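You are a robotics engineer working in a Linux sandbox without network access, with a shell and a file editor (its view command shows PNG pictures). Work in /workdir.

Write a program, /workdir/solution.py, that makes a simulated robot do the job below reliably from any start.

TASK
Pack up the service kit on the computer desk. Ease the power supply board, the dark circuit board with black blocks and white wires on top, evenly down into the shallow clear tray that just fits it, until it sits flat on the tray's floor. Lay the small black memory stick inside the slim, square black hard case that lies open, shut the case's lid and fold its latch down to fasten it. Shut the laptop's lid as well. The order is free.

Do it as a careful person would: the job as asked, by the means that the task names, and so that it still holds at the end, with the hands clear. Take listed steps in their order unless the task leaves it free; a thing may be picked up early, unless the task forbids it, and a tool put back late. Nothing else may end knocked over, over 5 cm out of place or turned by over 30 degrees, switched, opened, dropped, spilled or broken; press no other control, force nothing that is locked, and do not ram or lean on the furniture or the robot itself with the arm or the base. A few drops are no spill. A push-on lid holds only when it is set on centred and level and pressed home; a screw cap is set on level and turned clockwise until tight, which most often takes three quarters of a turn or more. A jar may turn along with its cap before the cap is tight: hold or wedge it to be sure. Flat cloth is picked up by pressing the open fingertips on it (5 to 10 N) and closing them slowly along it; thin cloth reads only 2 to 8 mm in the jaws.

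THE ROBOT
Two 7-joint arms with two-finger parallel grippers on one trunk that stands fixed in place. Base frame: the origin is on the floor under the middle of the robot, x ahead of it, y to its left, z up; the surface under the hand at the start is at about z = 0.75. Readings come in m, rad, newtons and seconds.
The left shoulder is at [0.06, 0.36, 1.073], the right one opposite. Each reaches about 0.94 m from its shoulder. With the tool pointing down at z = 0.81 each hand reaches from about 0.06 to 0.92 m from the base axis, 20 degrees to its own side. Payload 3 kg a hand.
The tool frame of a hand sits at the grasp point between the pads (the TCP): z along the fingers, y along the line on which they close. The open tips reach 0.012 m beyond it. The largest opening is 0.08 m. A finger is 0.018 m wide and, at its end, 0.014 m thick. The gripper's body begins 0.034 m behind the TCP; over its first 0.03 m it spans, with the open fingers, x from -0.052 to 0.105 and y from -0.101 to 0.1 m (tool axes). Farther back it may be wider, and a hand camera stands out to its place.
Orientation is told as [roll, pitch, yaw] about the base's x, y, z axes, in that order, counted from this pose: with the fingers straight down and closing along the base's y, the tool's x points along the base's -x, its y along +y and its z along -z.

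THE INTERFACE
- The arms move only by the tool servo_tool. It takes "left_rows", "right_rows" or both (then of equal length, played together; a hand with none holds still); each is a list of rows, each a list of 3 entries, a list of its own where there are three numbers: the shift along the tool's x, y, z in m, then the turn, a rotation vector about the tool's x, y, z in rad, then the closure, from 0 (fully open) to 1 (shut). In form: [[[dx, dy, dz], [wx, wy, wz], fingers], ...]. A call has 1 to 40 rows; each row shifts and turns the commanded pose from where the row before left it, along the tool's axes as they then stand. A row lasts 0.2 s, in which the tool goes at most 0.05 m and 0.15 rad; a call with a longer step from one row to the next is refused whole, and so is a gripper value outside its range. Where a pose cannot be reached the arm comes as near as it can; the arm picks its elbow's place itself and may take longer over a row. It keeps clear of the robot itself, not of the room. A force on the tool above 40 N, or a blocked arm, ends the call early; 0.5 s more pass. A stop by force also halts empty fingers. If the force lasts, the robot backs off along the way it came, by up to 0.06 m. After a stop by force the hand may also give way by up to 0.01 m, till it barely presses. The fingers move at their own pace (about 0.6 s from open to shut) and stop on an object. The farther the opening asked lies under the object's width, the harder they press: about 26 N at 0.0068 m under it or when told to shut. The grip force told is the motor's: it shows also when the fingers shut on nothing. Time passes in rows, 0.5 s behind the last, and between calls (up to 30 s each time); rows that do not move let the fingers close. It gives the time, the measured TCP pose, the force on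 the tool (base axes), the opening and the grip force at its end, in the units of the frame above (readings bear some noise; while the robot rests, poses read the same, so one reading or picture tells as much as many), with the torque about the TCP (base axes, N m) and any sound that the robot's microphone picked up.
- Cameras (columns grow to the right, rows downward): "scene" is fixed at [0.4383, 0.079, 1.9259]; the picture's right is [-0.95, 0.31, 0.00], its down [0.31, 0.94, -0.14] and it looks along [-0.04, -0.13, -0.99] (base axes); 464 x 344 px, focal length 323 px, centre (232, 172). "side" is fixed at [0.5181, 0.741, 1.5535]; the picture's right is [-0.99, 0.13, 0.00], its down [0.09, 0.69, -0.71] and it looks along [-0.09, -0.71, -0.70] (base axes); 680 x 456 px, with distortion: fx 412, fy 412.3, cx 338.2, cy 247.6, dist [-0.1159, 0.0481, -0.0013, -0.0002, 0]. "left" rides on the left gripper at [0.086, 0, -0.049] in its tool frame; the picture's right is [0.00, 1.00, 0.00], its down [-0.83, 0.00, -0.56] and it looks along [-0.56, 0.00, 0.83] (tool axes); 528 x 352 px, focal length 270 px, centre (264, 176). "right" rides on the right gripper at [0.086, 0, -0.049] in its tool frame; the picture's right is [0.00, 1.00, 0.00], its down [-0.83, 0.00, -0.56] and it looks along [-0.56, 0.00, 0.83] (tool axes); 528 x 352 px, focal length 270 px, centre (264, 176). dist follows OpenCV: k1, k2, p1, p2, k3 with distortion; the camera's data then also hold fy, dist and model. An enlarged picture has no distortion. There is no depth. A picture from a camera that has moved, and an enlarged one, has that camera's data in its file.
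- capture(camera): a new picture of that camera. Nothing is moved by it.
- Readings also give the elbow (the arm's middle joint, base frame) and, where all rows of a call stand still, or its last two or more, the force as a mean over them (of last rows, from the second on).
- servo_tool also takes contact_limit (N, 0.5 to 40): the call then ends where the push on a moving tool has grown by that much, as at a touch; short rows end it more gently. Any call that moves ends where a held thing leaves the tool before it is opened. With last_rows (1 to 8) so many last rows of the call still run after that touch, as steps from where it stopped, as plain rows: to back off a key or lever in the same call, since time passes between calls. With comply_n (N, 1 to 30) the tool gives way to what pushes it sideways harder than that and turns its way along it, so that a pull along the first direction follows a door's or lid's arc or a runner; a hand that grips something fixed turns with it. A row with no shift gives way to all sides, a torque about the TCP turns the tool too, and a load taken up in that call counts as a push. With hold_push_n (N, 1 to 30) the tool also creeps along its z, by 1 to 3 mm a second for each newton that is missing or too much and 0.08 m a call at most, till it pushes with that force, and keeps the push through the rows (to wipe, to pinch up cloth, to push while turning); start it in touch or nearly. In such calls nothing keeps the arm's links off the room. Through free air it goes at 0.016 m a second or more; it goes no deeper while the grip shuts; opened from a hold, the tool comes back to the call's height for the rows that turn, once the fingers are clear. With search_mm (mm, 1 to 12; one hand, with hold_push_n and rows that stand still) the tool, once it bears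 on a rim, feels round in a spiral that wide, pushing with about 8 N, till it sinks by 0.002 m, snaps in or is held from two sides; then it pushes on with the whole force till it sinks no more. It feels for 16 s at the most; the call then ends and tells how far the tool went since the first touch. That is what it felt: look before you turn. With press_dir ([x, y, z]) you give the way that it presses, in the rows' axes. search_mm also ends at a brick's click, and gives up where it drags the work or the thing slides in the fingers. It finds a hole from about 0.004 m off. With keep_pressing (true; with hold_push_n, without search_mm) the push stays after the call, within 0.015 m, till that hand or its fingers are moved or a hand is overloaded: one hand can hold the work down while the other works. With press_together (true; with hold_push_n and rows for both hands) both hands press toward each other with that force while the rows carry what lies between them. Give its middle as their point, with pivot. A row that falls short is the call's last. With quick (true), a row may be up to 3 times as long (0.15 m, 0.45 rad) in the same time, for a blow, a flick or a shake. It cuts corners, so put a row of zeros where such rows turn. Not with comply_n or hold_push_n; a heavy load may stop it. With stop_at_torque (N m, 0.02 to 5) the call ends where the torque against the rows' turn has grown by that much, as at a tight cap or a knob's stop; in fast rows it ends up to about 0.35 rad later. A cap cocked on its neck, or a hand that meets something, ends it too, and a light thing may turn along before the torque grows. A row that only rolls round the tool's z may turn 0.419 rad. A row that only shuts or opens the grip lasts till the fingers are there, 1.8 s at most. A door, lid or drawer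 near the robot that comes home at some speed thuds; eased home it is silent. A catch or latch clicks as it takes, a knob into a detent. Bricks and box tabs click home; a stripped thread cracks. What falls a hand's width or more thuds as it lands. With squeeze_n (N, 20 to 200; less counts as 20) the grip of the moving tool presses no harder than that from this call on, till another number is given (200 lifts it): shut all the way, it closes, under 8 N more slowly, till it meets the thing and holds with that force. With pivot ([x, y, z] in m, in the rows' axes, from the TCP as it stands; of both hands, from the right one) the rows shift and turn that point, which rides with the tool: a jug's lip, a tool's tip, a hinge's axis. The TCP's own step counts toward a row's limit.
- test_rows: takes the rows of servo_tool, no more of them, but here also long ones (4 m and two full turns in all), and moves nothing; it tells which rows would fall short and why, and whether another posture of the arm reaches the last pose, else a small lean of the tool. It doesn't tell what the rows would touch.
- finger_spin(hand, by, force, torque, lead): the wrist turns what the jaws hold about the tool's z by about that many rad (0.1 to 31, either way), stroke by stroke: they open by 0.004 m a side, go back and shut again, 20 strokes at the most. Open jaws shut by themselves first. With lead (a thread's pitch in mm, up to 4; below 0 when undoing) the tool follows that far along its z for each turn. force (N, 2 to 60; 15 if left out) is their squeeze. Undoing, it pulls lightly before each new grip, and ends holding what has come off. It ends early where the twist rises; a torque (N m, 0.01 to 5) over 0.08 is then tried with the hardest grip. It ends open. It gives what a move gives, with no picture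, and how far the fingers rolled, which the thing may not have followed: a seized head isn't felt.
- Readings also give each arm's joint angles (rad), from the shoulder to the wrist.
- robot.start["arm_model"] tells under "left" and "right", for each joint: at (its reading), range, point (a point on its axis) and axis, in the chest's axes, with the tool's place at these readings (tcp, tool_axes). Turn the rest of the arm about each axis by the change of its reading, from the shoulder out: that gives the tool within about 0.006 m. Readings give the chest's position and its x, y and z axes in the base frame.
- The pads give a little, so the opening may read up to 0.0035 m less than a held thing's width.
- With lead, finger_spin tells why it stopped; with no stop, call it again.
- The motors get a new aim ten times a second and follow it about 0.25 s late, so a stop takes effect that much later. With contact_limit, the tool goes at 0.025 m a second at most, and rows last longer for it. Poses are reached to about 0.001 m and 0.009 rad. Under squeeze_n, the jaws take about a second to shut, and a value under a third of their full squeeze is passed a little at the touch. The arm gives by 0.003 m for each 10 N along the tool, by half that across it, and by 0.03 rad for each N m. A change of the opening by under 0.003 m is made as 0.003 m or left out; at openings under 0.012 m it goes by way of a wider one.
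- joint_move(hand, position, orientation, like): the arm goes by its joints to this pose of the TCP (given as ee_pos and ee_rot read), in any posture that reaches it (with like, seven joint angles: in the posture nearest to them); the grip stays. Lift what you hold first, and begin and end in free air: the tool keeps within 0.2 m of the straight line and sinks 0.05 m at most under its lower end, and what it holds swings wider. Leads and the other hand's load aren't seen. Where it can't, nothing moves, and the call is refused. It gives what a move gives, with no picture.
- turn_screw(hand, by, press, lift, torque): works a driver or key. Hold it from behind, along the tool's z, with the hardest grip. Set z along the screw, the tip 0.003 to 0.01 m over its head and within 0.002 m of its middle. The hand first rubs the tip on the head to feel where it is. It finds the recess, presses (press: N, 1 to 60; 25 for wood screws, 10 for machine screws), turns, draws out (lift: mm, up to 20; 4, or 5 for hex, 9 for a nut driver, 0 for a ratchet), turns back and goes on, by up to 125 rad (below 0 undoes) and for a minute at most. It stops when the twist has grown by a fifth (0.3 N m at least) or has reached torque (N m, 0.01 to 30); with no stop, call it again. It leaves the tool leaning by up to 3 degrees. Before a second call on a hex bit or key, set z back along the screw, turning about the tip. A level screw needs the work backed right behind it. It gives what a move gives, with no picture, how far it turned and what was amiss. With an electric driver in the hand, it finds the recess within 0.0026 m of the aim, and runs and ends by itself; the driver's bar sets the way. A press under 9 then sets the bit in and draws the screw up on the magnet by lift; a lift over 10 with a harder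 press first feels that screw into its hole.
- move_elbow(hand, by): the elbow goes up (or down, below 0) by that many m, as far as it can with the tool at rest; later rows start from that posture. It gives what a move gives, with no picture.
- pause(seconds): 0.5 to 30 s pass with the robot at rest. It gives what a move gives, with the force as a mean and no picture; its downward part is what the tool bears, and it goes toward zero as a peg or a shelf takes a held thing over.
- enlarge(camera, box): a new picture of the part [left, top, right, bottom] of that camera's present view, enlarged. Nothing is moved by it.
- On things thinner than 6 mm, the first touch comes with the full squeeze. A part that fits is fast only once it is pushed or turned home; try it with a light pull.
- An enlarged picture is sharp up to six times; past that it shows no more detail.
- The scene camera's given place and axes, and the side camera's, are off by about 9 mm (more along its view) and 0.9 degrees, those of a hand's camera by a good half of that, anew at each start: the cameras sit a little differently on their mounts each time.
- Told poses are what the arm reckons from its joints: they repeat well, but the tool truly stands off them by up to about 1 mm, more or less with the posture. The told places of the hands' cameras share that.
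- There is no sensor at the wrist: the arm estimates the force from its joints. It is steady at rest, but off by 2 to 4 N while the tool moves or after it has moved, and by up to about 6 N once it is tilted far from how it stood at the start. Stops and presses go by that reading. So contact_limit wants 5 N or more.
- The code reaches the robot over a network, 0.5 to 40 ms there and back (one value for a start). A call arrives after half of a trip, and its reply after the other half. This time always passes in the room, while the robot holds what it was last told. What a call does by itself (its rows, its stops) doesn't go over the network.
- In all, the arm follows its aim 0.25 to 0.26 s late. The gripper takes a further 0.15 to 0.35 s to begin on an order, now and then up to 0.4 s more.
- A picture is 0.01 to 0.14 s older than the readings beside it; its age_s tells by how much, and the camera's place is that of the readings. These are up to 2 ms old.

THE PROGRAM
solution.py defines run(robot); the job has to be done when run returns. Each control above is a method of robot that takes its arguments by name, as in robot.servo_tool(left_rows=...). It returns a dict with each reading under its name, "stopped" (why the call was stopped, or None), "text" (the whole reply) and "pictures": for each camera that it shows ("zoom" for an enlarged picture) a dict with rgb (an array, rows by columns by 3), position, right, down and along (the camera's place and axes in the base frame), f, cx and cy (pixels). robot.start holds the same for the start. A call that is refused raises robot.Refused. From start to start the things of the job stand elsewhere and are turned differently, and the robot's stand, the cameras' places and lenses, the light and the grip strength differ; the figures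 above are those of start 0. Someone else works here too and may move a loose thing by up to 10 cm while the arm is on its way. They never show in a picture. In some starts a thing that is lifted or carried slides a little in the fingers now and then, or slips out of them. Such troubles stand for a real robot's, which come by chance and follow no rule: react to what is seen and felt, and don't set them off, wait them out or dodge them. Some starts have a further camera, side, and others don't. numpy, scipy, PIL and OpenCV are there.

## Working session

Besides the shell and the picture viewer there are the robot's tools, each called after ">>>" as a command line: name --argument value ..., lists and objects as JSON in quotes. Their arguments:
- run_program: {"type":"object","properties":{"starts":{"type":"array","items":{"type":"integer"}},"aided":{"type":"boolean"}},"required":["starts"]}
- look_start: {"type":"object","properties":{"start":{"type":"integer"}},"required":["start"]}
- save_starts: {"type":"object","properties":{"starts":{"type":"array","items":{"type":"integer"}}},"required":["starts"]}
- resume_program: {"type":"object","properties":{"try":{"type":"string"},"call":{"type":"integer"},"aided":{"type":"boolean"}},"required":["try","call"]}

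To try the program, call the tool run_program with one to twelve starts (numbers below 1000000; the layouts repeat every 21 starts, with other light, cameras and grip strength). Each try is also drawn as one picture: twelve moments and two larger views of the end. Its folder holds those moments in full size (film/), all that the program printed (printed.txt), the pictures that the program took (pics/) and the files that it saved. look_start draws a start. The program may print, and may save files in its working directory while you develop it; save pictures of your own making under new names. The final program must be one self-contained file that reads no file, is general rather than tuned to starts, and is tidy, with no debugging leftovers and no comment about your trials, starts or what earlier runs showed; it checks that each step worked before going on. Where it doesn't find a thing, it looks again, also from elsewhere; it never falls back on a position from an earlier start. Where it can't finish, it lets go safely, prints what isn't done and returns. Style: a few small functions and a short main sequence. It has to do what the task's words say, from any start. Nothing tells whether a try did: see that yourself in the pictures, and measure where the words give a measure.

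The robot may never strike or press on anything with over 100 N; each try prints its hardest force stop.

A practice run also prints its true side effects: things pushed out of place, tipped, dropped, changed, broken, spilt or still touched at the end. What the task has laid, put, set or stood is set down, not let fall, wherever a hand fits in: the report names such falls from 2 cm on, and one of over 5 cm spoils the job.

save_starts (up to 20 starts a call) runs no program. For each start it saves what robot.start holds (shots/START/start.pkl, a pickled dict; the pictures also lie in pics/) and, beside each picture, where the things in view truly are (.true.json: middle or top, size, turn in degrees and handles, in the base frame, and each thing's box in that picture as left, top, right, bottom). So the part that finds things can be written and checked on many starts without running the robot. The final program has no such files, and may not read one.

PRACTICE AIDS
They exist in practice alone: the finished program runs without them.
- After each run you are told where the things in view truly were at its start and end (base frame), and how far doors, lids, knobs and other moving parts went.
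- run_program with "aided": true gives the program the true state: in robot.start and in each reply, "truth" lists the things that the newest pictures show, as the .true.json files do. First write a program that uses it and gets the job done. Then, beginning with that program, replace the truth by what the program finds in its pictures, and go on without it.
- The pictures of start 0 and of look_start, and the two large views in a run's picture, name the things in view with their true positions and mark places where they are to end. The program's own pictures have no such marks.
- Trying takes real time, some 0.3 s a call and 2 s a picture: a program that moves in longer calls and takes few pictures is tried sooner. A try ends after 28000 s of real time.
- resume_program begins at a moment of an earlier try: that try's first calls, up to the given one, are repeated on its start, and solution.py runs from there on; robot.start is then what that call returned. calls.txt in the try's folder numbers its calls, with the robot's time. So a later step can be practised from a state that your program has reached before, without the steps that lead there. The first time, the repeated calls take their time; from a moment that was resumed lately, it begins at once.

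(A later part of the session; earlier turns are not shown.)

>>> run_program --starts '[210,211,213,220,221,222,223,224,225,226,228,230]' --aided true

```text
start 210: the program ran to its end; ended at 495 s after 383 calls; force stops 0; side effects: none; picture: runs/016_start210/film.png
truly, at the start (base frame, m): power supply board middle [0.439, -0.379, 0.774], turned 148.0 degrees; parts tray top [0.764, -0.266, 0.754], turned 86.0 degrees; memory stick middle [0.47, 0.388, 0.754], turned 137.0 degrees; hard tool wallet middle [0.519, -0.187, 0.761], turned 119.0 degrees; hard tool wallet lid middle [0.437, -0.233, 0.834], turned to 110.0 degrees (shut 0.0, open 110.0); hard tool wallet latch middle [0.413, -0.246, 0.905], turned to 80.0 degrees (shut 0.0, open 80.0); laptop lid middle [0.67, 0.1, 0.887], turned to 101.0 degrees (shut 0.0, open 125.0); sheet of notes middle [0.755, 0.131, 1.334], its own corners [[0.691, 0.236, 1.3], [0.691, 0.026, 1.3], [0.832, 0.026, 1.341], [0.832, 0.236, 1.341]], 92% lying open; oil bottle middle [0.79, 0.2, 1.176], turned -90.0 degrees; black cable pouch middle [0.848, 0.043, 1.178], turned -90.0 degrees; small glue bottle middle [0.77, 0.272, 1.156], turned -90.0 degrees; black box file middle [0.865, -0.065, 1.216], turned -90.0 degrees; cream box middle [0.83, 0.06, 0.981], turned -90.0 degrees; lacquer can middle [0.775, -0.018, 1.449], turned -140.0 degrees; washer tin middle [0.79, 0.24, 0.976], turned -90.0 degrees; small speaker middle [0.86, -0.064, 1.021], turned -90.0 degrees
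truly, at the end (base frame, m): power supply board middle [0.746, -0.264, 0.778], turned 86.0 degrees; parts tray top [0.746, -0.266, 0.754], turned 86.0 degrees; memory stick middle [0.514, -0.19, 0.758], turned -61.0 degrees; hard tool wallet middle [0.518, -0.187, 0.761], turned 119.0 degrees; hard tool wallet lid middle [0.516, -0.188, 0.776], turned to -0.0 degrees (shut 0.0, open 110.0); hard tool wallet latch middle [0.578, -0.154, 0.768], turned to 0.1 degrees (shut 0.0, open 80.0); laptop lid middle [0.535, 0.1, 0.775], turned to -0.0 degrees (shut 0.0, open 125.0); red screwdriver middle [0.416, 0.57, 0.747], turned -90.0 degrees; long red screwdriver middle [0.463, 0.57, 0.734], turned -60.0 degrees; grey screwdriver middle [0.463, 0.526, 0.732], turned -30.0 degrees; small glue bottle middle [0.77, 0.272, 1.156], turned -90.0 degrees; yellow ruler middle [0.445, 0.328, 0.751], turned -80.0 degrees; white mains lead hank middle [0.686, 0.42, 0.894], turned -90.0 degrees; small white cap middle [0.455, 0.288, 0.757], turned -90.0 degrees; black socket driver middle [0.51, 0.482, 0.744], turned -90.0 degrees; short black lead middle [0.458, 0.465, 0.749], turned -90.0 degrees
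truly, parts that move: hard tool wallet lid turns from 0 (shut) to 110 (open) degrees: 110 at the start, -0 to 110 on the way, -0 at the end; hard tool wallet latch turns from 0 (shut) to 80 (open) degrees: 80 at the start, 0.1 to 80 on the way, 0.1 at the end; laptop lid turns from 0 (shut) to 125 (open) degrees: 101 at the start, -0 to 101 on the way, -0 at the end; laptop power button slides from 0 (shut) to 2 (open) mm: -0 at the start, -0 to 0.2 on the way, 0.2 at the end

start 211: the program ran to its end; ended at 796 s after 604 calls; force stops 1, the hardest at 40 N; side effects: none; picture: runs/016_start211/film.png
truly, at the start (base frame, m): power supply board middle [0.42, -0.428, 0.774], turned -161.0 degrees; parts tray top [0.674, -0.29, 0.754], turned -102.0 degrees; memory stick middle [0.471, 0.342, 0.754], turned -75.0 degrees; hard tool wallet middle [0.363, -0.181, 0.761], turned 155.0 degrees; hard tool wallet lid middle [0.323, -0.266, 0.834], turned to 110.0 degrees (shut 0.0, open 110.0); hard tool wallet latch middle [0.311, -0.291, 0.905], turned to 80.0 degrees (shut 0.0, open 80.0); laptop lid middle [0.62, 0.15, 0.887], turned to 101.0 degrees (shut 0.0, open 125.0); black cable pouch middle [0.798, 0.093, 1.178], turned -90.0 degrees; black box file middle [0.815, -0.015, 1.216], turned -90.0 degrees; small speaker middle [0.81, -0.014, 1.021], turned -90.0 degrees; cream box middle [0.78, 0.11, 0.981], turned -90.0 degrees; sheet of notes middle [0.705, 0.181, 1.334], its own corners [[0.641, 0.286, 1.3], [0.641, 0.076, 1.3], [0.782, 0.076, 1.341], [0.782, 0.286, 1.341]], 92% lying open; oil bottle middle [0.74, 0.25, 1.176], turned -90.0 degrees; small glue bottle middle [0.72, 0.322, 1.156], turned -90.0 degrees; lacquer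 can middle [0.725, 0.032, 1.449], turned -140.0 degrees; washer tin middle [0.74, 0.29, 0.976], turned -90.0 degrees
truly, at the end (base frame, m): power supply board middle [0.645, -0.289, 0.778], turned -103.0 degrees; parts tray top [0.646, -0.29, 0.754], turned -103.0 degrees; memory stick middle [0.362, -0.184, 0.758], turned 155.0 degrees; hard tool wallet middle [0.362, -0.182, 0.761], turned 155.0 degrees; hard tool wallet lid middle [0.362, -0.184, 0.776], turned to -0.0 degrees (shut 0.0, open 110.0); hard tool wallet latch middle [0.392, -0.119, 0.768], turned to 0.1 degrees (shut 0.0, open 80.0); laptop lid middle [0.484, 0.15, 0.775], turned to -0.0 degrees (shut 0.0, open 125.0); small glue bottle middle [0.72, 0.322, 1.156], turned -90.0 degrees; white mains lead hank middle [0.636, 0.47, 0.894], turned -90.0 degrees; oil bottle middle [0.74, 0.25, 1.176], turned -90.0 degrees; small white cap middle [0.405, 0.338, 0.757], turned -90.0 degrees; yellow ruler middle [0.395, 0.378, 0.751], turned -80.0 degrees; black mains lead hank middle [0.673, 0.47, 0.894], turned -90.0 degrees; sheet of notes middle [0.705, 0.181, 1.334], its own corners [[0.641, 0.286, 1.3], [0.641, 0.076, 1.3], [0.782, 0.076, 1.341], [0.782, 0.286, 1.341]], 92% lying open; black socket driver middle [0.459, 0.532, 0.744], turned -90.0 degrees; grey screwdriver middle [0.413, 0.576, 0.732], turned -30.0 degrees
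truly, parts that move: hard tool wallet lid turns from 0 (shut) to 110 (open) degrees: 110 at the start, -0 to 110 on the way, -0 at the end; hard tool wallet latch turns from 0 (shut) to 80 (open) degrees: 80 at the start, 0.1 to 80 on the way, 0.1 at the end; laptop lid turns from 0 (shut) to 125 (open) degrees: 101 at the start, -0 to 101 on the way, -0 at the end; laptop power button slides from 0 (shut) to 2 (open) mm: -0 at the start, -0 to 0.2 on the way, 0.2 at the end
stow_stick: the hand has no room at the stick
stow_stick: the hand has no room at the stick

start 213: the program ran to its end; ended at 592 s after 467 calls; force stops 0; side effects: none; picture: runs/016_start213/film.png
truly, at the start (base frame, m): power supply board middle [0.653, -0.424, 0.774], turned 9.0 degrees; parts tray top [0.78, -0.203, 0.754], turned 40.0 degrees; memory stick middle [0.566, 0.436, 0.754], turned -73.0 degrees; hard tool wallet middle [0.555, -0.171, 0.761], turned -95.0 degrees; hard tool wallet lid middle [0.648, -0.179, 0.834], turned to 110.0 degrees (shut 0.0, open 110.0); hard tool wallet latch middle [0.676, -0.181, 0.905], turned to 80.0 degrees (shut 0.0, open 80.0); laptop lid middle [0.77, 0.15, 0.887], turned to 101.0 degrees (shut 0.0, open 125.0); sheet of notes middle [0.855, 0.181, 1.334], its own corners [[0.791, 0.286, 1.3], [0.791, 0.076, 1.3], [0.932, 0.076, 1.341], [0.932, 0.286, 1.341]], 92% lying open; oil bottle middle [0.89, 0.25, 1.176], turned -90.0 degrees
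truly, at the end (base frame, m): power supply board middle [0.779, -0.201, 0.778], turned 40.0 degrees; parts tray top [0.78, -0.203, 0.754], turned 40.0 degrees; memory stick middle [0.56, -0.169, 0.758], turned -95.0 degrees; hard tool wallet middle [0.557, -0.171, 0.761], turned -95.0 degrees; hard tool wallet lid middle [0.559, -0.171, 0.776], turned to -0.0 degrees (shut 0.0, open 110.0); hard tool wallet latch middle [0.489, -0.165, 0.768], turned to 0.1 degrees (shut 0.0, open 80.0); laptop lid middle [0.634, 0.15, 0.775], turned to -0.0 degrees (shut 0.0, open 125.0)
truly, parts that move: hard tool wallet lid turns from 0 (shut) to 110 (open) degrees: 110 at the start, -0 to 110 on the way, -0 at the end; hard tool wallet latch turns from 0 (shut) to 80 (open) degrees: 80 at the start, 0.1 to 80 on the way, 0.1 at the end; laptop lid turns from 0 (shut) to 125 (open) degrees: 101 at the start, -0 to 101 on the way, -0 at the end; laptop power button slides from 0 (shut) to 2 (open) mm: -0 at the start, -0 to 0.2 on the way, 0.2 at the end
stow_stick: the stick slipped out of the fingers
seat_board: the board is no longer where it was

start 220: the program ran to its end; ended at 470 s after 345 calls; force stops 0; side effects: none; picture: runs/016_start220/film.png
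truly, at the start (base frame, m): power supply board middle [0.411, -0.372, 0.774], turned -141.0 degrees; parts tray top [0.681, -0.426, 0.754], turned 154.0 degrees; memory stick middle [0.371, 0.203, 0.754], turned -15.0 degrees; hard tool wallet middle [0.612, -0.167, 0.761], turned 21.0 degrees; hard tool wallet lid middle [0.578, -0.079, 0.834], turned to 110.0 degrees (shut 0.0, open 110.0); hard tool wallet latch middle [0.568, -0.054, 0.905], turned to 80.0 degrees (shut 0.0, open 80.0); laptop lid middle [0.67, 0.15, 0.887], turned to 101.0 degrees (shut 0.0, open 125.0); oil bottle middle [0.79, 0.25, 1.176], turned -90.0 degrees; sheet of notes middle [0.755, 0.181, 1.334], its own corners [[0.691, 0.286, 1.3], [0.691, 0.076, 1.3], [0.832, 0.076, 1.341], [0.832, 0.286, 1.341]], 92% lying open; small glue bottle middle [0.77, 0.322, 1.156], turned -90.0 degrees; black cable pouch middle [0.849, 0.093, 1.178], turned -90.0 degrees; washer tin middle [0.79, 0.29, 0.976], turned -90.0 degrees; cream box middle [0.83, 0.11, 0.981], turned -90.0 degrees; black box file middle [0.865, -0.015, 1.216], turned -90.0 degrees; lacquer can middle [0.775, 0.032, 1.449], turned -140.0 degrees; small speaker middle [0.86, -0.014, 1.021], turned -90.0 degrees
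truly, at the end (base frame, m): power supply board middle [0.681, -0.429, 0.778], turned 153.0 degrees; parts tray top [0.681, -0.426, 0.754], turned 154.0 degrees; memory stick middle [0.609, -0.161, 0.758], turned 21.0 degrees; hard tool wallet middle [0.611, -0.164, 0.761], turned 21.0 degrees; hard tool wallet lid middle [0.61, -0.162, 0.776], turned to -0.0 degrees (shut 0.0, open 110.0); hard tool wallet latch middle [0.635, -0.228, 0.768], turned to 0.1 degrees (shut 0.0, open 80.0); laptop lid middle [0.535, 0.15, 0.775], turned to -0.0 degrees (shut 0.0, open 125.0); small glue bottle middle [0.77, 0.322, 1.156], turned -90.0 degrees; small white cap middle [0.455, 0.338, 0.757], turned -90.0 degrees; yellow ruler middle [0.445, 0.378, 0.751], turned -80.0 degrees; white mains lead hank middle [0.686, 0.47, 0.894], turned -90.0 degrees; grey screwdriver middle [0.463, 0.576, 0.732], turned -30.0 degrees
truly, parts that move: hard tool wallet lid turns from 0 (shut) to 110 (open) degrees: 110 at the start, -0 to 110 on the way, -0 at the end; hard tool wallet latch turns from 0 (shut) to 80 (open) degrees: 80 at the start, 0.1 to 80 on the way, 0.1 at the end; laptop lid turns from 0 (shut) to 125 (open) degrees: 101 at the start, -0 to 101 on the way, -0 at the end; laptop power button slides from 0 (shut) to 2 (open) mm: -0 at the start, -0 to 0.2 on the way, 0.2 at the end

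start 221: the program ran to its end; ended at 460 s after 347 calls; force stops 0; side effects: none; picture: runs/016_start221/film.png
truly, at the start (base frame, m): power supply board middle [0.444, -0.507, 0.774], turned -25.0 degrees; parts tray top [0.658, -0.431, 0.754], turned -67.0 degrees; memory stick middle [0.44, 0.368, 0.754], turned 112.0 degrees; hard tool wallet middle [0.452, -0.329, 0.761], turned -136.0 degrees; hard tool wallet lid middle [0.516, -0.396, 0.834], turned to 110.0 degrees (shut 0.0, open 110.0); hard tool wallet latch middle [0.535, -0.416, 0.905], turned to 80.0 degrees (shut 0.0, open 80.0); laptop lid middle [0.67, 0.1, 0.887], turned to 101.0 degrees (shut 0.0, open 125.0); sheet of notes middle [0.755, 0.131, 1.334], its own corners [[0.691, 0.236, 1.3], [0.691, 0.026, 1.3], [0.832, 0.026, 1.341], [0.832, 0.236, 1.341]], 92% lying open; oil bottle middle [0.79, 0.2, 1.176], turned -90.0 degrees; black cable pouch middle [0.848, 0.043, 1.178], turned -90.0 degrees; small glue bottle middle [0.77, 0.272, 1.156], turned -90.0 degrees; black box file middle [0.865, -0.065, 1.216], turned -90.0 degrees; cream box middle [0.83, 0.06, 0.981], turned -90.0 degrees; lacquer can middle [0.775, -0.018, 1.449], turned -140.0 degrees; small speaker middle [0.86, -0.064, 1.021], turned -90.0 degrees; laptop middle [0.544, 0.1, 0.761], turned -90.0 degrees
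truly, at the end (base frame, m): power supply board middle [0.655, -0.433, 0.778], turned -67.0 degrees; parts tray top [0.658, -0.431, 0.754], turned -67.0 degrees; memory stick middle [0.437, -0.313, 0.758], turned 43.0 degrees; hard tool wallet middle [0.453, -0.33, 0.761], turned -136.0 degrees; hard tool wallet lid middle [0.454, -0.331, 0.776], turned to -0.0 degrees (shut 0.0, open 110.0); hard tool wallet latch middle [0.405, -0.279, 0.768], turned to 0.1 degrees (shut 0.0, open 80.0); laptop lid middle [0.534, 0.1, 0.775], turned to -0.0 degrees (shut 0.0, open 125.0); long red screwdriver middle [0.462, 0.57, 0.734], turned -60.0 degrees; grey screwdriver middle [0.463, 0.526, 0.732], turned -30.0 degrees; yellow ruler middle [0.445, 0.328, 0.751], turned -80.0 degrees; small glue bottle middle [0.77, 0.272, 1.156], turned -90.0 degrees; white mains lead hank middle [0.686, 0.42, 0.894], turned -90.0 degrees; small white cap middle [0.455, 0.288, 0.757], turned -90.0 degrees; black socket driver middle [0.509, 0.482, 0.744], turned -90.0 degrees; short black lead middle [0.458, 0.465, 0.749], turned -90.0 degrees
truly, parts that move: hard tool wallet lid turns from 0 (shut) to 110 (open) degrees: 110 at the start, -0 to 110 on the way, -0 at the end; hard tool wallet latch turns from 0 (shut) to 80 (open) degrees: 80 at the start, 0.1 to 80 on the way, 0.1 at the end; laptop lid turns from 0 (shut) to 125 (open) degrees: 101 at the start, -0 to 101 on the way, -0 at the end; laptop power button slides from 0 (shut) to 2 (open) mm: -0 at the start, -0 to 0.2 on the way, 0.2 at the end

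start 222: the program ran to its end; ended at 451 s after 342 calls; force stops 0; side effects: none; picture: runs/016_start222/film.png
truly, at the start (base frame, m): power supply board middle [0.502, -0.361, 0.774], turned -117.0 degrees; parts tray top [0.704, -0.251, 0.754], turned -102.0 degrees; memory stick middle [0.409, 0.223, 0.754], turned 3.0 degrees; hard tool wallet middle [0.471, -0.162, 0.761], turned 99.0 degrees; hard tool wallet lid middle [0.379, -0.176, 0.834], turned to 110.0 degrees (shut 0.0, open 110.0); hard tool wallet latch middle [0.351, -0.181, 0.905], turned to 80.0 degrees (shut 0.0, open 80.0); laptop lid middle [0.72, 0.15, 0.887], turned to 101.0 degrees (shut 0.0, open 125.0); oil bottle middle [0.84, 0.25, 1.176], turned -90.0 degrees; sheet of notes middle [0.805, 0.181, 1.334], its own corners [[0.741, 0.286, 1.3], [0.741, 0.076, 1.3], [0.882, 0.076, 1.341], [0.882, 0.286, 1.341]], 92% lying open; small glue bottle middle [0.82, 0.322, 1.156], turned -90.0 degrees; black cable pouch middle [0.898, 0.093, 1.178], turned -90.0 degrees; washer tin middle [0.84, 0.29, 0.976], turned -90.0 degrees; cream box middle [0.88, 0.11, 0.981], turned -90.0 degrees; laptop middle [0.594, 0.15, 0.761], turned -90.0 degrees; black box file middle [0.915, -0.015, 1.216], turned -90.0 degrees; small speaker middle [0.91, -0.014, 1.021], turned -90.0 degrees
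truly, at the end (base frame, m): power supply board middle [0.705, -0.252, 0.778], turned -102.0 degrees; parts tray top [0.704, -0.251, 0.754], turned -103.0 degrees; memory stick middle [0.476, -0.161, 0.758], turned 68.0 degrees; hard tool wallet middle [0.469, -0.162, 0.761], turned 99.0 degrees; hard tool wallet lid middle [0.467, -0.162, 0.776], turned to -0.0 degrees (shut 0.0, open 110.0); hard tool wallet latch middle [0.538, -0.151, 0.768], turned to 0.1 degrees (shut 0.0, open 80.0); laptop lid middle [0.584, 0.15, 0.775], turned to -0.0 degrees (shut 0.0, open 125.0); small white cap middle [0.505, 0.338, 0.757], turned -90.0 degrees; yellow ruler middle [0.495, 0.378, 0.751], turned -80.0 degrees
truly, parts that move: hard tool wallet lid turns from 0 (shut) to 110 (open) degrees: 110 at the start, -0 to 110 on the way, -0 at the end; hard tool wallet latch turns from 0 (shut) to 80 (open) degrees: 80 at the start, 0.1 to 80 on the way, 0.1 at the end; laptop lid turns from 0 (shut) to 125 (open) degrees: 101 at the start, -0 to 101 on the way, -0 at the end; laptop power button slides from 0 (shut) to 2 (open) mm: -0 at the start, -0 to 0.2 on the way, 0.2 at the end

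start 223: the program ran to its end; ended at 480 s after 349 calls; force stops 0; side effects: none; picture: runs/016_start223/film.png
truly, at the start (base frame, m): power supply board middle [0.446, -0.427, 0.774], turned -102.0 degrees; parts tray top [0.695, -0.3, 0.754], turned -8.0 degrees; memory stick middle [0.382, 0.303, 0.754], turned 171.0 degrees; hard tool wallet middle [0.459, -0.237, 0.761], turned -14.0 degrees; hard tool wallet lid middle [0.481, -0.146, 0.834], turned to 110.0 degrees (shut 0.0, open 110.0); hard tool wallet latch middle [0.487, -0.119, 0.905], turned to 80.0 degrees (shut 0.0, open 80.0); laptop lid middle [0.67, 0.15, 0.887], turned to 101.0 degrees (shut 0.0, open 125.0); oil bottle middle [0.79, 0.25, 1.176], turned -90.0 degrees; sheet of notes middle [0.755, 0.181, 1.334], its own corners [[0.691, 0.286, 1.3], [0.691, 0.076, 1.3], [0.832, 0.076, 1.341], [0.832, 0.286, 1.341]], 92% lying open; black cable pouch middle [0.848, 0.093, 1.178], turned -90.0 degrees; washer tin middle [0.79, 0.29, 0.976], turned -90.0 degrees; cream box middle [0.83, 0.11, 0.981], turned -90.0 degrees; laptop middle [0.544, 0.15, 0.761], turned -90.0 degrees; black box file middle [0.865, -0.015, 1.216], turned -90.0 degrees; small speaker middle [0.86, -0.014, 1.021], turned -90.0 degrees; laptop power button middle [0.63, 0.005, 0.77], slid to -0.0 (shut 0.0, open 0.002)
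truly, at the end (base frame, m): power supply board middle [0.694, -0.3, 0.778], turned 172.0 degrees; parts tray top [0.695, -0.3, 0.754], turned -8.0 degrees; memory stick middle [0.459, -0.229, 0.758], turned 166.0 degrees; hard tool wallet middle [0.46, -0.234, 0.761], turned -14.0 degrees; hard tool wallet lid middle [0.46, -0.232, 0.776], turned to -0.0 degrees (shut 0.0, open 110.0); hard tool wallet latch middle [0.443, -0.301, 0.768], turned to 0.1 degrees (shut 0.0, open 80.0); laptop lid middle [0.534, 0.15, 0.775], turned to -0.0 degrees (shut 0.0, open 125.0); small white cap middle [0.455, 0.338, 0.757], turned -90.0 degrees; yellow ruler middle [0.445, 0.378, 0.751], turned -80.0 degrees; white mains lead hank middle [0.686, 0.47, 0.894], turned -90.0 degrees; grey screwdriver middle [0.463, 0.576, 0.732], turned -30.0 degrees
truly, parts that move: hard tool wallet lid turns from 0 (shut) to 110 (open) degrees: 110 at the start, -0 to 110 on the way, -0 at the end; hard tool wallet latch turns from 0 (shut) to 80 (open) degrees: 80 at the start, 0.1 to 80 on the way, 0.1 at the end; laptop lid turns from 0 (shut) to 125 (open) degrees: 101 at the start, -0 to 101 on the way, -0 at the end; laptop power button slides from 0 (shut) to 2 (open) mm: -0 at the start, -0 to 0.2 on the way, 0.2 at the end

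start 224: the program ran to its end; ended at 586 s after 461 calls; force stops 0; side effects: none; picture: runs/016_start224/film.png
truly, at the start (base frame, m): power supply board middle [0.546, -0.479, 0.774], turned -100.0 degrees; parts tray top [0.681, -0.19, 0.754], turned 16.0 degrees; memory stick middle [0.571, 0.342, 0.754], turned -75.0 degrees; hard tool wallet middle [0.485, -0.195, 0.761], turned -129.0 degrees; hard tool wallet lid middle [0.558, -0.254, 0.834], turned to 110.0 degrees (shut 0.0, open 110.0); hard tool wallet latch middle [0.58, -0.271, 0.905], turned to 80.0 degrees (shut 0.0, open 80.0); laptop lid middle [0.72, 0.15, 0.887], turned to 101.0 degrees (shut 0.0, open 125.0); oil bottle middle [0.84, 0.25, 1.176], turned -90.0 degrees; sheet of notes middle [0.805, 0.181, 1.334], its own corners [[0.741, 0.286, 1.3], [0.741, 0.076, 1.3], [0.882, 0.076, 1.341], [0.882, 0.286, 1.341]], 92% lying open; black cable pouch middle [0.898, 0.093, 1.178], turned -90.0 degrees; small glue bottle middle [0.82, 0.322, 1.156], turned -90.0 degrees; cream box middle [0.88, 0.11, 0.981], turned -90.0 degrees; black box file middle [0.915, -0.015, 1.216], turned -90.0 degrees; washer tin middle [0.84, 0.29, 0.976], turned -90.0 degrees; small speaker middle [0.91, -0.014, 1.021], turned -90.0 degrees; lacquer can middle [0.825, 0.032, 1.449], turned -140.0 degrees
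truly, at the end (base frame, m): power supply board middle [0.679, -0.191, 0.778], turned 16.0 degrees; parts tray top [0.681, -0.19, 0.754], turned 16.0 degrees; memory stick middle [0.49, -0.2, 0.758], turned -129.0 degrees; hard tool wallet middle [0.488, -0.196, 0.761], turned -129.0 degrees; hard tool wallet lid middle [0.489, -0.197, 0.776], turned to -0.0 degrees (shut 0.0, open 110.0); hard tool wallet latch middle [0.434, -0.153, 0.768], turned to 0.1 degrees (shut 0.0, open 80.0); laptop lid middle [0.584, 0.15, 0.775], turned to -0.0 degrees (shut 0.0, open 125.0); small white cap middle [0.505, 0.338, 0.757], turned -90.0 degrees; yellow ruler middle [0.496, 0.375, 0.751], turned -80.0 degrees
truly, parts that move: hard tool wallet lid turns from 0 (shut) to 110 (open) degrees: 110 at the start, -0 to 110 on the way, -0 at the end; hard tool wallet latch turns from 0 (shut) to 80 (open) degrees: 80 at the start, 0.1 to 80 on the way, 0.1 at the end; laptop lid turns from 0 (shut) to 125 (open) degrees: 101 at the start, -0 to 101 on the way, -0 at the end; laptop power button slides from 0 (shut) to 2 (open) mm: -0 at the start, -0 to 0.2 on the way, 0.2 at the end
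stow_stick: the hand has no room at the stick

start 225: the program ran to its end; ended at 496 s after 354 calls; force stops 0; side effects: none; picture: runs/016_start225/film.png
truly, at the start (base frame, m): power supply board middle [0.445, -0.411, 0.774], turned 16.0 degrees; parts tray top [0.684, -0.485, 0.754], turned -63.0 degrees; memory stick middle [0.495, 0.374, 0.754], turned 131.0 degrees; hard tool wallet middle [0.424, -0.246, 0.761], turned 7.0 degrees; hard tool wallet lid middle [0.413, -0.153, 0.834], turned to 110.0 degrees (shut 0.0, open 110.0); hard tool wallet latch middle [0.41, -0.126, 0.905], turned to 80.0 degrees (shut 0.0, open 80.0); laptop lid middle [0.67, 0.1, 0.887], turned to 101.0 degrees (shut 0.0, open 125.0); laptop middle [0.544, 0.1, 0.761], turned -90.0 degrees
truly, at the end (base frame, m): power supply board middle [0.684, -0.486, 0.778], turned -63.0 degrees; parts tray top [0.684, -0.485, 0.754], turned -63.0 degrees; memory stick middle [0.42, -0.248, 0.758], turned -143.0 degrees; hard tool wallet middle [0.424, -0.244, 0.761], turned 7.0 degrees; hard tool wallet lid middle [0.423, -0.242, 0.776], turned to -0.0 degrees (shut 0.0, open 110.0); hard tool wallet latch middle [0.432, -0.312, 0.768], turned to 0.1 degrees (shut 0.0, open 80.0); laptop lid middle [0.534, 0.1, 0.775], turned to -0.0 degrees (shut 0.0, open 125.0); red screwdriver middle [0.415, 0.57, 0.747], turned -90.0 degrees; long red screwdriver middle [0.462, 0.57, 0.734], turned -60.0 degrees; grey screwdriver middle [0.463, 0.526, 0.732], turned -30.0 degrees; yellow ruler middle [0.444, 0.33, 0.751], turned -80.0 degrees; small white cap middle [0.455, 0.288, 0.757], turned -90.0 degrees; white mains lead hank middle [0.686, 0.42,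 0.894], turned -90.0 degrees; black socket driver middle [0.509, 0.482, 0.744], turned -90.0 degrees; short black lead middle [0.458, 0.465, 0.749], turned -90.0 degrees
truly, parts that move: hard tool wallet lid turns from 0 (shut) to 110 (open) degrees: 110 at the start, -0 to 110 on the way, -0 at the end; hard tool wallet latch turns from 0 (shut) to 80 (open) degrees: 80 at the start, 0.1 to 80 on the way, 0.1 at the end; laptop lid turns from 0 (shut) to 125 (open) degrees: 101 at the start, -0 to 101 on the way, -0 at the end; laptop power button slides from 0 (shut) to 2 (open) mm: -0 at the start, -0 to 0.2 on the way, 0.2 at the end

start 226: the program ran to its end; ended at 461 s after 353 calls; force stops 0; side effects: none; picture: runs/016_start226/film.png
truly, at the start (base frame, m): power supply board middle [0.728, -0.221, 0.774], turned 112.0 degrees; parts tray top [0.699, -0.447, 0.754], turned 63.0 degrees; memory stick middle [0.422, 0.271, 0.754], turned -36.0 degrees; hard tool wallet middle [0.48, -0.222, 0.761], turned 130.0 degrees; hard tool wallet lid middle [0.408, -0.282, 0.834], turned to 110.0 degrees (shut 0.0, open 110.0); hard tool wallet latch middle [0.387, -0.3, 0.905], turned to 80.0 degrees (shut 0.0, open 80.0); laptop lid middle [0.72, 0.15, 0.887], turned to 101.0 degrees (shut 0.0, open 125.0); sheet of notes middle [0.805, 0.181, 1.334], its own corners [[0.741, 0.286, 1.3], [0.741, 0.076, 1.3], [0.882, 0.076, 1.341], [0.882, 0.286, 1.341]], 92% lying open; oil bottle middle [0.84, 0.25, 1.176], turned -90.0 degrees; black cable pouch middle [0.898, 0.093, 1.178], turned -90.0 degrees; lacquer can middle [0.825, 0.032, 1.449], turned -140.0 degrees; black box file middle [0.915, -0.015, 1.216], turned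 -90.0 degrees; flux remover can middle [0.921, 0.141, 1.431], turned -130.0 degrees; washer tin middle [0.84, 0.29, 0.976], turned -90.0 degrees; cream box middle [0.88, 0.11, 0.981], turned -90.0 degrees; small speaker middle [0.91, -0.014, 1.021], turned -90.0 degrees
truly, at the end (base frame, m): power supply board middle [0.7, -0.446, 0.778], turned 63.0 degrees; parts tray top [0.699, -0.447, 0.754], turned 63.0 degrees; memory stick middle [0.482, -0.219, 0.758], turned 101.0 degrees; hard tool wallet middle [0.478, -0.223, 0.761], turned 131.0 degrees; hard tool wallet lid middle [0.477, -0.225, 0.776], turned to -0.0 degrees (shut 0.0, open 110.0); hard tool wallet latch middle [0.531, -0.178, 0.768], turned to 0.1 degrees (shut 0.0, open 80.0); laptop lid middle [0.584, 0.15, 0.775], turned to -0.0 degrees (shut 0.0, open 125.0); small white cap middle [0.505, 0.338, 0.757], turned -90.0 degrees; yellow ruler middle [0.495, 0.378, 0.751], turned -80.0 degrees
truly, parts that move: hard tool wallet lid turns from 0 (shut) to 110 (open) degrees: 110 at the start, -0 to 110 on the way, -0 at the end; hard tool wallet latch turns from 0 (shut) to 80 (open) degrees: 80 at the start, 0.1 to 80 on the way, 0.1 at the end; laptop lid turns from 0 (shut) to 125 (open) degrees: 101 at the start, -0 to 101 on the way, -0 at the end; laptop power button slides from 0 (shut) to 2 (open) mm: -0 at the start, -0 to 0.2 on the way, 0.2 at the end

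start 228: the program ran to its end; ended at 580 s after 449 calls; force stops 0; side effects: none; picture: runs/016_start228/film.png
truly, at the start (base frame, m): power supply board middle [0.514, -0.439, 0.774], turned -81.0 degrees; parts tray top [0.742, -0.438, 0.754], turned -162.0 degrees; memory stick middle [0.524, 0.425, 0.754], turned -66.0 degrees; hard tool wallet middle [0.602, -0.118, 0.761], turned -180.0 degrees; hard tool wallet lid middle [0.602, -0.212, 0.834], turned to 110.0 degrees (shut 0.0, open 110.0); hard tool wallet latch middle [0.602, -0.239, 0.905], turned to 80.0 degrees (shut 0.0, open 80.0); laptop lid middle [0.72, 0.15, 0.887], turned to 101.0 degrees (shut 0.0, open 125.0); sheet of notes middle [0.805, 0.181, 1.334], its own corners [[0.741, 0.286, 1.3], [0.741, 0.076, 1.3], [0.882, 0.076, 1.341], [0.882, 0.286, 1.341]], 92% lying open; washer tin middle [0.84, 0.29, 0.976], turned -90.0 degrees; cream box middle [0.88, 0.11, 0.981], turned -90.0 degrees; black box file middle [0.915, -0.015, 1.216], turned -90.0 degrees; small speaker middle [0.91, -0.014, 1.021], turned -90.0 degrees; lacquer can middle [0.825, 0.032, 1.449], turned -140.0 degrees; laptop middle [0.594, 0.15, 0.761], turned -90.0 degrees; white mains lead hank middle [0.736, 0.47, 0.894], turned -90.0 degrees; flux remover can middle [0.921, 0.141, 1.431], turned -130.0 degrees
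truly, at the end (base frame, m): power supply board middle [0.74, -0.436, 0.778], turned -162.0 degrees; parts tray top [0.742, -0.438, 0.754], turned -162.0 degrees; memory stick middle [0.603, -0.128, 0.758], turned -179.0 degrees; hard tool wallet middle [0.603, -0.125, 0.761], turned -180.0 degrees; hard tool wallet lid middle [0.603, -0.127, 0.776], turned to -0.0 degrees (shut 0.0, open 110.0); hard tool wallet latch middle [0.603, -0.056, 0.768], turned to 0.1 degrees (shut 0.0, open 80.0); laptop lid middle [0.585, 0.15, 0.775], turned to -0.0 degrees (shut 0.0, open 125.0); yellow ruler middle [0.495, 0.379, 0.751], turned -80.0 degrees
truly, parts that move: hard tool wallet lid turns from 0 (shut) to 110 (open) degrees: 110 at the start, -0 to 110 on the way, -0 at the end; hard tool wallet latch turns from 0 (shut) to 80 (open) degrees: 80 at the start, 0.1 to 80 on the way, 0.1 at the end; laptop lid turns from 0 (shut) to 125 (open) degrees: 101 at the start, -0 to 101 on the way, -0 at the end; laptop power button slides from 0 (shut) to 2 (open) mm: -0 at the start, -0 to 0.2 on the way, 0.2 at the end
seat_board: the board slipped out of the fingers
fasten_latch: the latch did not click

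start 230: the program ran to its end; ended at 730 s after 562 calls; force stops 1, the hardest at 40 N; side effects: none; picture: runs/016_start230/film.png
truly, at the start (base frame, m): power supply board middle [0.444, -0.441, 0.774], turned 47.0 degrees; parts tray top [0.623, -0.196, 0.754], turned 114.0 degrees; memory stick middle [0.471, 0.342, 0.754], turned -75.0 degrees; hard tool wallet middle [0.393, -0.119, 0.761], turned -82.0 degrees; hard tool wallet lid middle [0.486, -0.106, 0.834], turned to 110.0 degrees (shut 0.0, open 110.0); hard tool wallet latch middle [0.513, -0.102, 0.905], turned to 80.0 degrees (shut 0.0, open 80.0); laptop lid middle [0.62, 0.15, 0.887], turned to 101.0 degrees (shut 0.0, open 125.0); oil bottle middle [0.74, 0.25, 1.176], turned -90.0 degrees; black cable pouch middle [0.798, 0.093, 1.178], turned -90.0 degrees; sheet of notes middle [0.705, 0.181, 1.334], its own corners [[0.641, 0.286, 1.3], [0.641, 0.076, 1.3], [0.782, 0.076, 1.341], [0.782, 0.286, 1.341]], 92% lying open; small glue bottle middle [0.72, 0.322, 1.156], turned -90.0 degrees; cream box middle [0.78, 0.11, 0.981], turned -90.0 degrees; black box file middle [0.815, -0.015, 1.216], turned -90.0 degrees; small speaker middle [0.81, -0.014, 1.021], turned -90.0 degrees; washer tin middle [0.74, 0.29, 0.976], turned -90.0 degrees; lacquer can middle [0.725, 0.032, 1.449], turned -140.0 degrees
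truly, at the end (base frame, m): power supply board middle [0.625, -0.197, 0.778], turned 115.0 degrees; parts tray top [0.623, -0.196, 0.754], turned 114.0 degrees; memory stick middle [0.399, -0.117, 0.758], turned -82.0 degrees; hard tool wallet middle [0.397, -0.119, 0.761], turned -82.0 degrees; hard tool wallet lid middle [0.399, -0.119, 0.776], turned to -0.0 degrees (shut 0.0, open 110.0); hard tool wallet latch middle [0.328, -0.128, 0.768], turned to 0.0 degrees (shut 0.0, open 80.0); laptop lid middle [0.484, 0.15, 0.775], turned to -0.0 degrees (shut 0.0, open 125.0); small glue bottle middle [0.72, 0.322, 1.156], turned -90.0 degrees; white mains lead hank middle [0.636, 0.47, 0.894], turned -90.0 degrees; oil bottle middle [0.74, 0.25, 1.176], turned -90.0 degrees; small white cap middle [0.405, 0.338, 0.757], turned -90.0 degrees; yellow ruler middle [0.395, 0.378, 0.751], turned -80.0 degrees; black mains lead hank middle [0.673, 0.47, 0.894], turned -90.0 degrees; sheet of notes middle [0.705, 0.181, 1.334], its own corners [[0.641, 0.286, 1.3], [0.641, 0.076, 1.3], [0.782, 0.076, 1.341], [0.782, 0.286, 1.341]], 92% lying open; black socket driver middle [0.459, 0.532, 0.744], turned -90.0 degrees; grey screwdriver middle [0.413, 0.576, 0.732], turned -30.0 degrees
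truly, parts that move: hard tool wallet lid turns from 0 (shut) to 110 (open) degrees: 110 at the start, -0 to 110 on the way, -0 at the end; hard tool wallet latch turns from 0 (shut) to 80 (open) degrees: 80 at the start, 0 to 80 on the way, 0 at the end; laptop lid turns from 0 (shut) to 125 (open) degrees: 101 at the start, -0 to 101 on the way, -0 at the end; laptop power button slides from 0 (shut) to 2 (open) mm: -0 at the start, -0 to 0.2 on the way, 0.2 at the end
stow_stick: the hand has no room at the stick
stow_stick: the hand has no room at the stick
```

```bash
cd /workdir; python3 rep.py 016
```

```text
210 OK elbow 216 seat 2,0 l4/86 s2/94 c1/91 b2/94 t1/80 cs1/89 conf 0.69 2.0
211 OK elbow 147 seat -1,-1 l4/86 s2/89 c1/86 b2/94 t2/82 cs1/87 conf 0.57 1.5
    slide 358 stick travel [-0. -0. -3.  1.]
213 OK elbow 134 seat 1,2 l1/86 s1/95 c2/96 b1/94 t2/81 cs1/95 conf 0.43 1.2
220 OK elbow 165 seat -1,3 l6/86 s2/93 c3/91 b4/96 t4/75 cs3/94 conf 0.92 1.9
221 OK elbow 182 seat 1,-4 l3/86 s2/90 c1/89 b3/94 t1/84 cs1/96 conf 0.97 1.4
222 OK elbow 180 seat 1,1 l2/86 s1/87 c2/85 b2/96 t1/90 cs2/92 conf 0.81 1.9
223 OK elbow 172 seat -1,-0 l6/86 s1/94 c2/94 b2/96 t2/86 cs1/96 conf 0.68 1.9
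224 OK elbow 158 seat -2,-0 l5/86 s1/90 c2/93 b3/89 t2/88 cs2/96 conf 0.52 0.8
225 OK elbow 196 seat 1,-0 l6/86 s1/93 c1/89 b2/95 t1/81 cs1/96 conf 0.76 1.2
226 OK elbow 169 seat 1,-0 l4/86 s1/92 c2/91 b3/96 t2/82 cs2/90 conf 0.93 1.7
228 OK elbow 165 seat 1,-3 l7/86 s3/92 c2/96 b2/94 t2/81 cs3/80 conf 0.60 1.2
230 OK elbow 155 seat -2,-1 l4/84 s2/94 c2/85 b3/94 t2/84 cs2/85 conf 0.95 1.3
```

```bash
cd /workdir
for r in 211 230; do python3 show.py 016_start$r 2>/dev/null | grep -m1 -B2 "hardest" | cut -c1-190; done; echo; for r in 211 230 224; do python3 show.py 016_start$r make_room 2>/dev/null | grep "^[0-9]* [0-9.]* [a-z_/]*\(make_room\|make_room/rise\) " | sed 's/stops so far.*40 N//' | cut -c1-150;  done; echo; python3 show.py 016_start228 fasten_latch 2>/dev/null | grep -v "tour\|travel\|elbow\|look" | cut -c1-200
```

```text
130 191.0 /make_room/touch l [0.4662 0.3413 0.7765] y0.25 F[-1.2 1.6 0.6] w0.0   
131 192.7 /make_room/touch l [0.4665 0.3411 0.7737] y0.25 F[-1.3 0.1 0.5] w0.0  the force on the tool c  
132 193.9 _stick/make_room l [0.4669 0.3449 0.7736] y0.25 F[0.1 0.6 -0.8] w0.0005  the force on the tool p stops so far:1 the hardest at 40 N {'stick': (0.471 0.345 0.754 -76.0 0)}
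131 189.9 /make_room/touch l [0.467 0.3409 0.776] y0.25 F[-0.5 1.3 1.1] w0.0   
132 191.7 /make_room/touch l [0.4674 0.341 0.7735] y0.25 F[-0.9 0.1 1.6] w0.0  the force on the tool c  
133 193.0 _stick/make_room l [0.468 0.3469 0.7733] y0.25 F[0.0 0.7 0.7] w0.0  the force on the tool p stops so far:1 the hardest at 40 N {'stick': (0.471 0.347 0.755 -75.0 2)}

132 193.9 _stick/make_room l [0.4669 0.3449 0.7736] y0.25 F[0.1 0.6 -0.8] w0.0005  the force on the tool p  {'stick': (0.471 0.345 0.754 -76.0 0)}
133 195.4 k/make_room/rise l [0.4665 0.3448 0.8734] y0.25 F[-0.6 0.9 -1.3] w0.0   
223 310.1 _stick/make_room l [0.467 0.3633 0.7707] y0.23 F[-1.8 -2.5 6.2] w0.0005   {'stick': (0.473 0.353 0.756 -76.0 14)}
224 311.4 k/make_room/rise l [0.467 0.3636 0.8683] y0.23 F[-0.1 0.3 -0.5] w0.0   {'stick': (0.473 0.352 0.754 -76.0 0)}
313 424.4 _stick/make_room l [0.469 0.3633 0.7712] y0.23 F[-0.7 0.1 3.8] w0.0   {'stick': (0.473 0.364 0.754 -76.0 0)}
314 425.8 k/make_room/rise l [0.4686 0.3639 0.8688] y0.23 F[1.7 1.5 -1.1] w0.0   
485 648.3 _board/make_room r [0.6462 -0.2879 0.7658] y-0.21 F[2.0 0.1 6.5] w0.0   {'tray': (0.647 -0.29 -103.0)}
486 649.6 d/make_room/rise r [0.6443 -0.2892 0.8621] y-0.22 F[-0.4 -0.3 -0.4] w0.0   {'tray': (0.646 -0.29 -103.0)}
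133 193.0 _stick/make_room l [0.468 0.3469 0.7733] y0.25 F[0.0 0.7 0.7] w0.0  the force on the tool p  {'stick': (0.471 0.347 0.755 -75.0 2)}
134 194.4 k/make_room/rise l [0.4674 0.3472 0.8731] y0.25 F[-0.4 -0.1 1.5] w0.0   {'stick': (0.471 0.347 0.754 -75.0 0)}
225 308.9 _stick/make_room l [0.4676 0.365 0.7707] y0.26 F[-1.6 -2.6 2.0] w0.0   {'stick': (0.472 0.355 0.756 -74.0 8)}
226 310.2 k/make_room/rise l [0.4672 0.3653 0.8703] y0.26 F[-0.5 -0.2 -1.3] w0.0   {'stick': (0.472 0.355 0.754 -74.0 0)}
317 423.8 _stick/make_room l [0.4706 0.3649 0.7709] y0.27 F[-2.2 -2.2 7.1] w0.0   {'stick': (0.473 0.366 0.754 -74.0 0)}
318 425.1 k/make_room/rise l [0.4696 0.3666 0.8683] y0.27 F[0.7 1.0 1.0] w0.0   
126 176.0 _stick/make_room l [0.5668 0.3587 0.7714] y0.25 F[-3.0 -2.1 5.5] w0.0   {'stick': (0.573 0.351 0.756 -75.0 14)}
127 177.3 k/make_room/rise l [0.5669 0.3587 0.8695] y0.25 F[-2.0 -0.9 0.2] w0.0   {'stick': (0.573 0.351 0.754 -76.0 0)}
214 287.5 _stick/make_room l [0.5696 0.3598 0.7712] y0.23 F[-0.2 -4.3 6.3] w0.0   {'stick': (0.573 0.361 0.754 -75.0 0)}
215 288.8 k/make_room/rise l [0.5689 0.3619 0.8681] y0.24 F[-1.4 -1.8 -0.1] w0.0   

   >> seat_board: the board slipped out of the fingers
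   fit locate case [ 0.6034 -0.1149  0.75  ] -179.6 [[219, 84], [226, 84]]
   fit confirm case [ 0.6031 -0.1149  0.75  ] -179.5 [[23, 18], [30, 18]]
408 522.5 ch/approach/grip r [0.6027 -0.0287 0.8696] y1.57 F[0.8 0.3 -0.5] w0.0   
409 523.6 asten_latch/move r [0.6023 -0.0289 0.8003] y1.57 F[0.7 0.3 -0.2] w0.0   
410 527.8 asten_latch/move r [0.6024 -0.0289 0.7666] y1.58 F[1.5 -0.5 -0.2] w0.0   {'case': (0.603 -0.123 0.761 -180.0 0) 'stick': (0.603 -0.126 0.758 -180.0 0) 'let latch': 21.2}
   >> fasten_latch: the latch did not click
   fit locate case [ 0.6042 -0.1201  0.75  ] -179.6 [[197, 57], [216, 75]]
   fit confirm case [ 0.6041 -0.1193  0.75  ] -179.5 [[24, 18], [30, 24]]
442 567.6 ch/approach/grip r [0.6037 -0.0343 0.8704] y1.58 F[0.0 0.0 -0.6] w0.0   
443 568.7 asten_latch/move r [0.6037 -0.0336 0.8002] y1.58 F[1.0 0.7 0.5] w0.0   
444 572.8 asten_latch/move r [0.6034 -0.0337 0.7661] y1.58 F[-0.8 0.7 -0.3] w0.0  heard:click {'case': (0.603 -0.125 0.761 -180.0 0) 'stick': (0.603 -0.128 0.758 -179.0 0) 'let latch': 0.1}
445 574.1 asten_latch/rise r [0.6033 -0.0334 0.866] y1.57 F[0.4 0.7 -1.4] w0.0   
```

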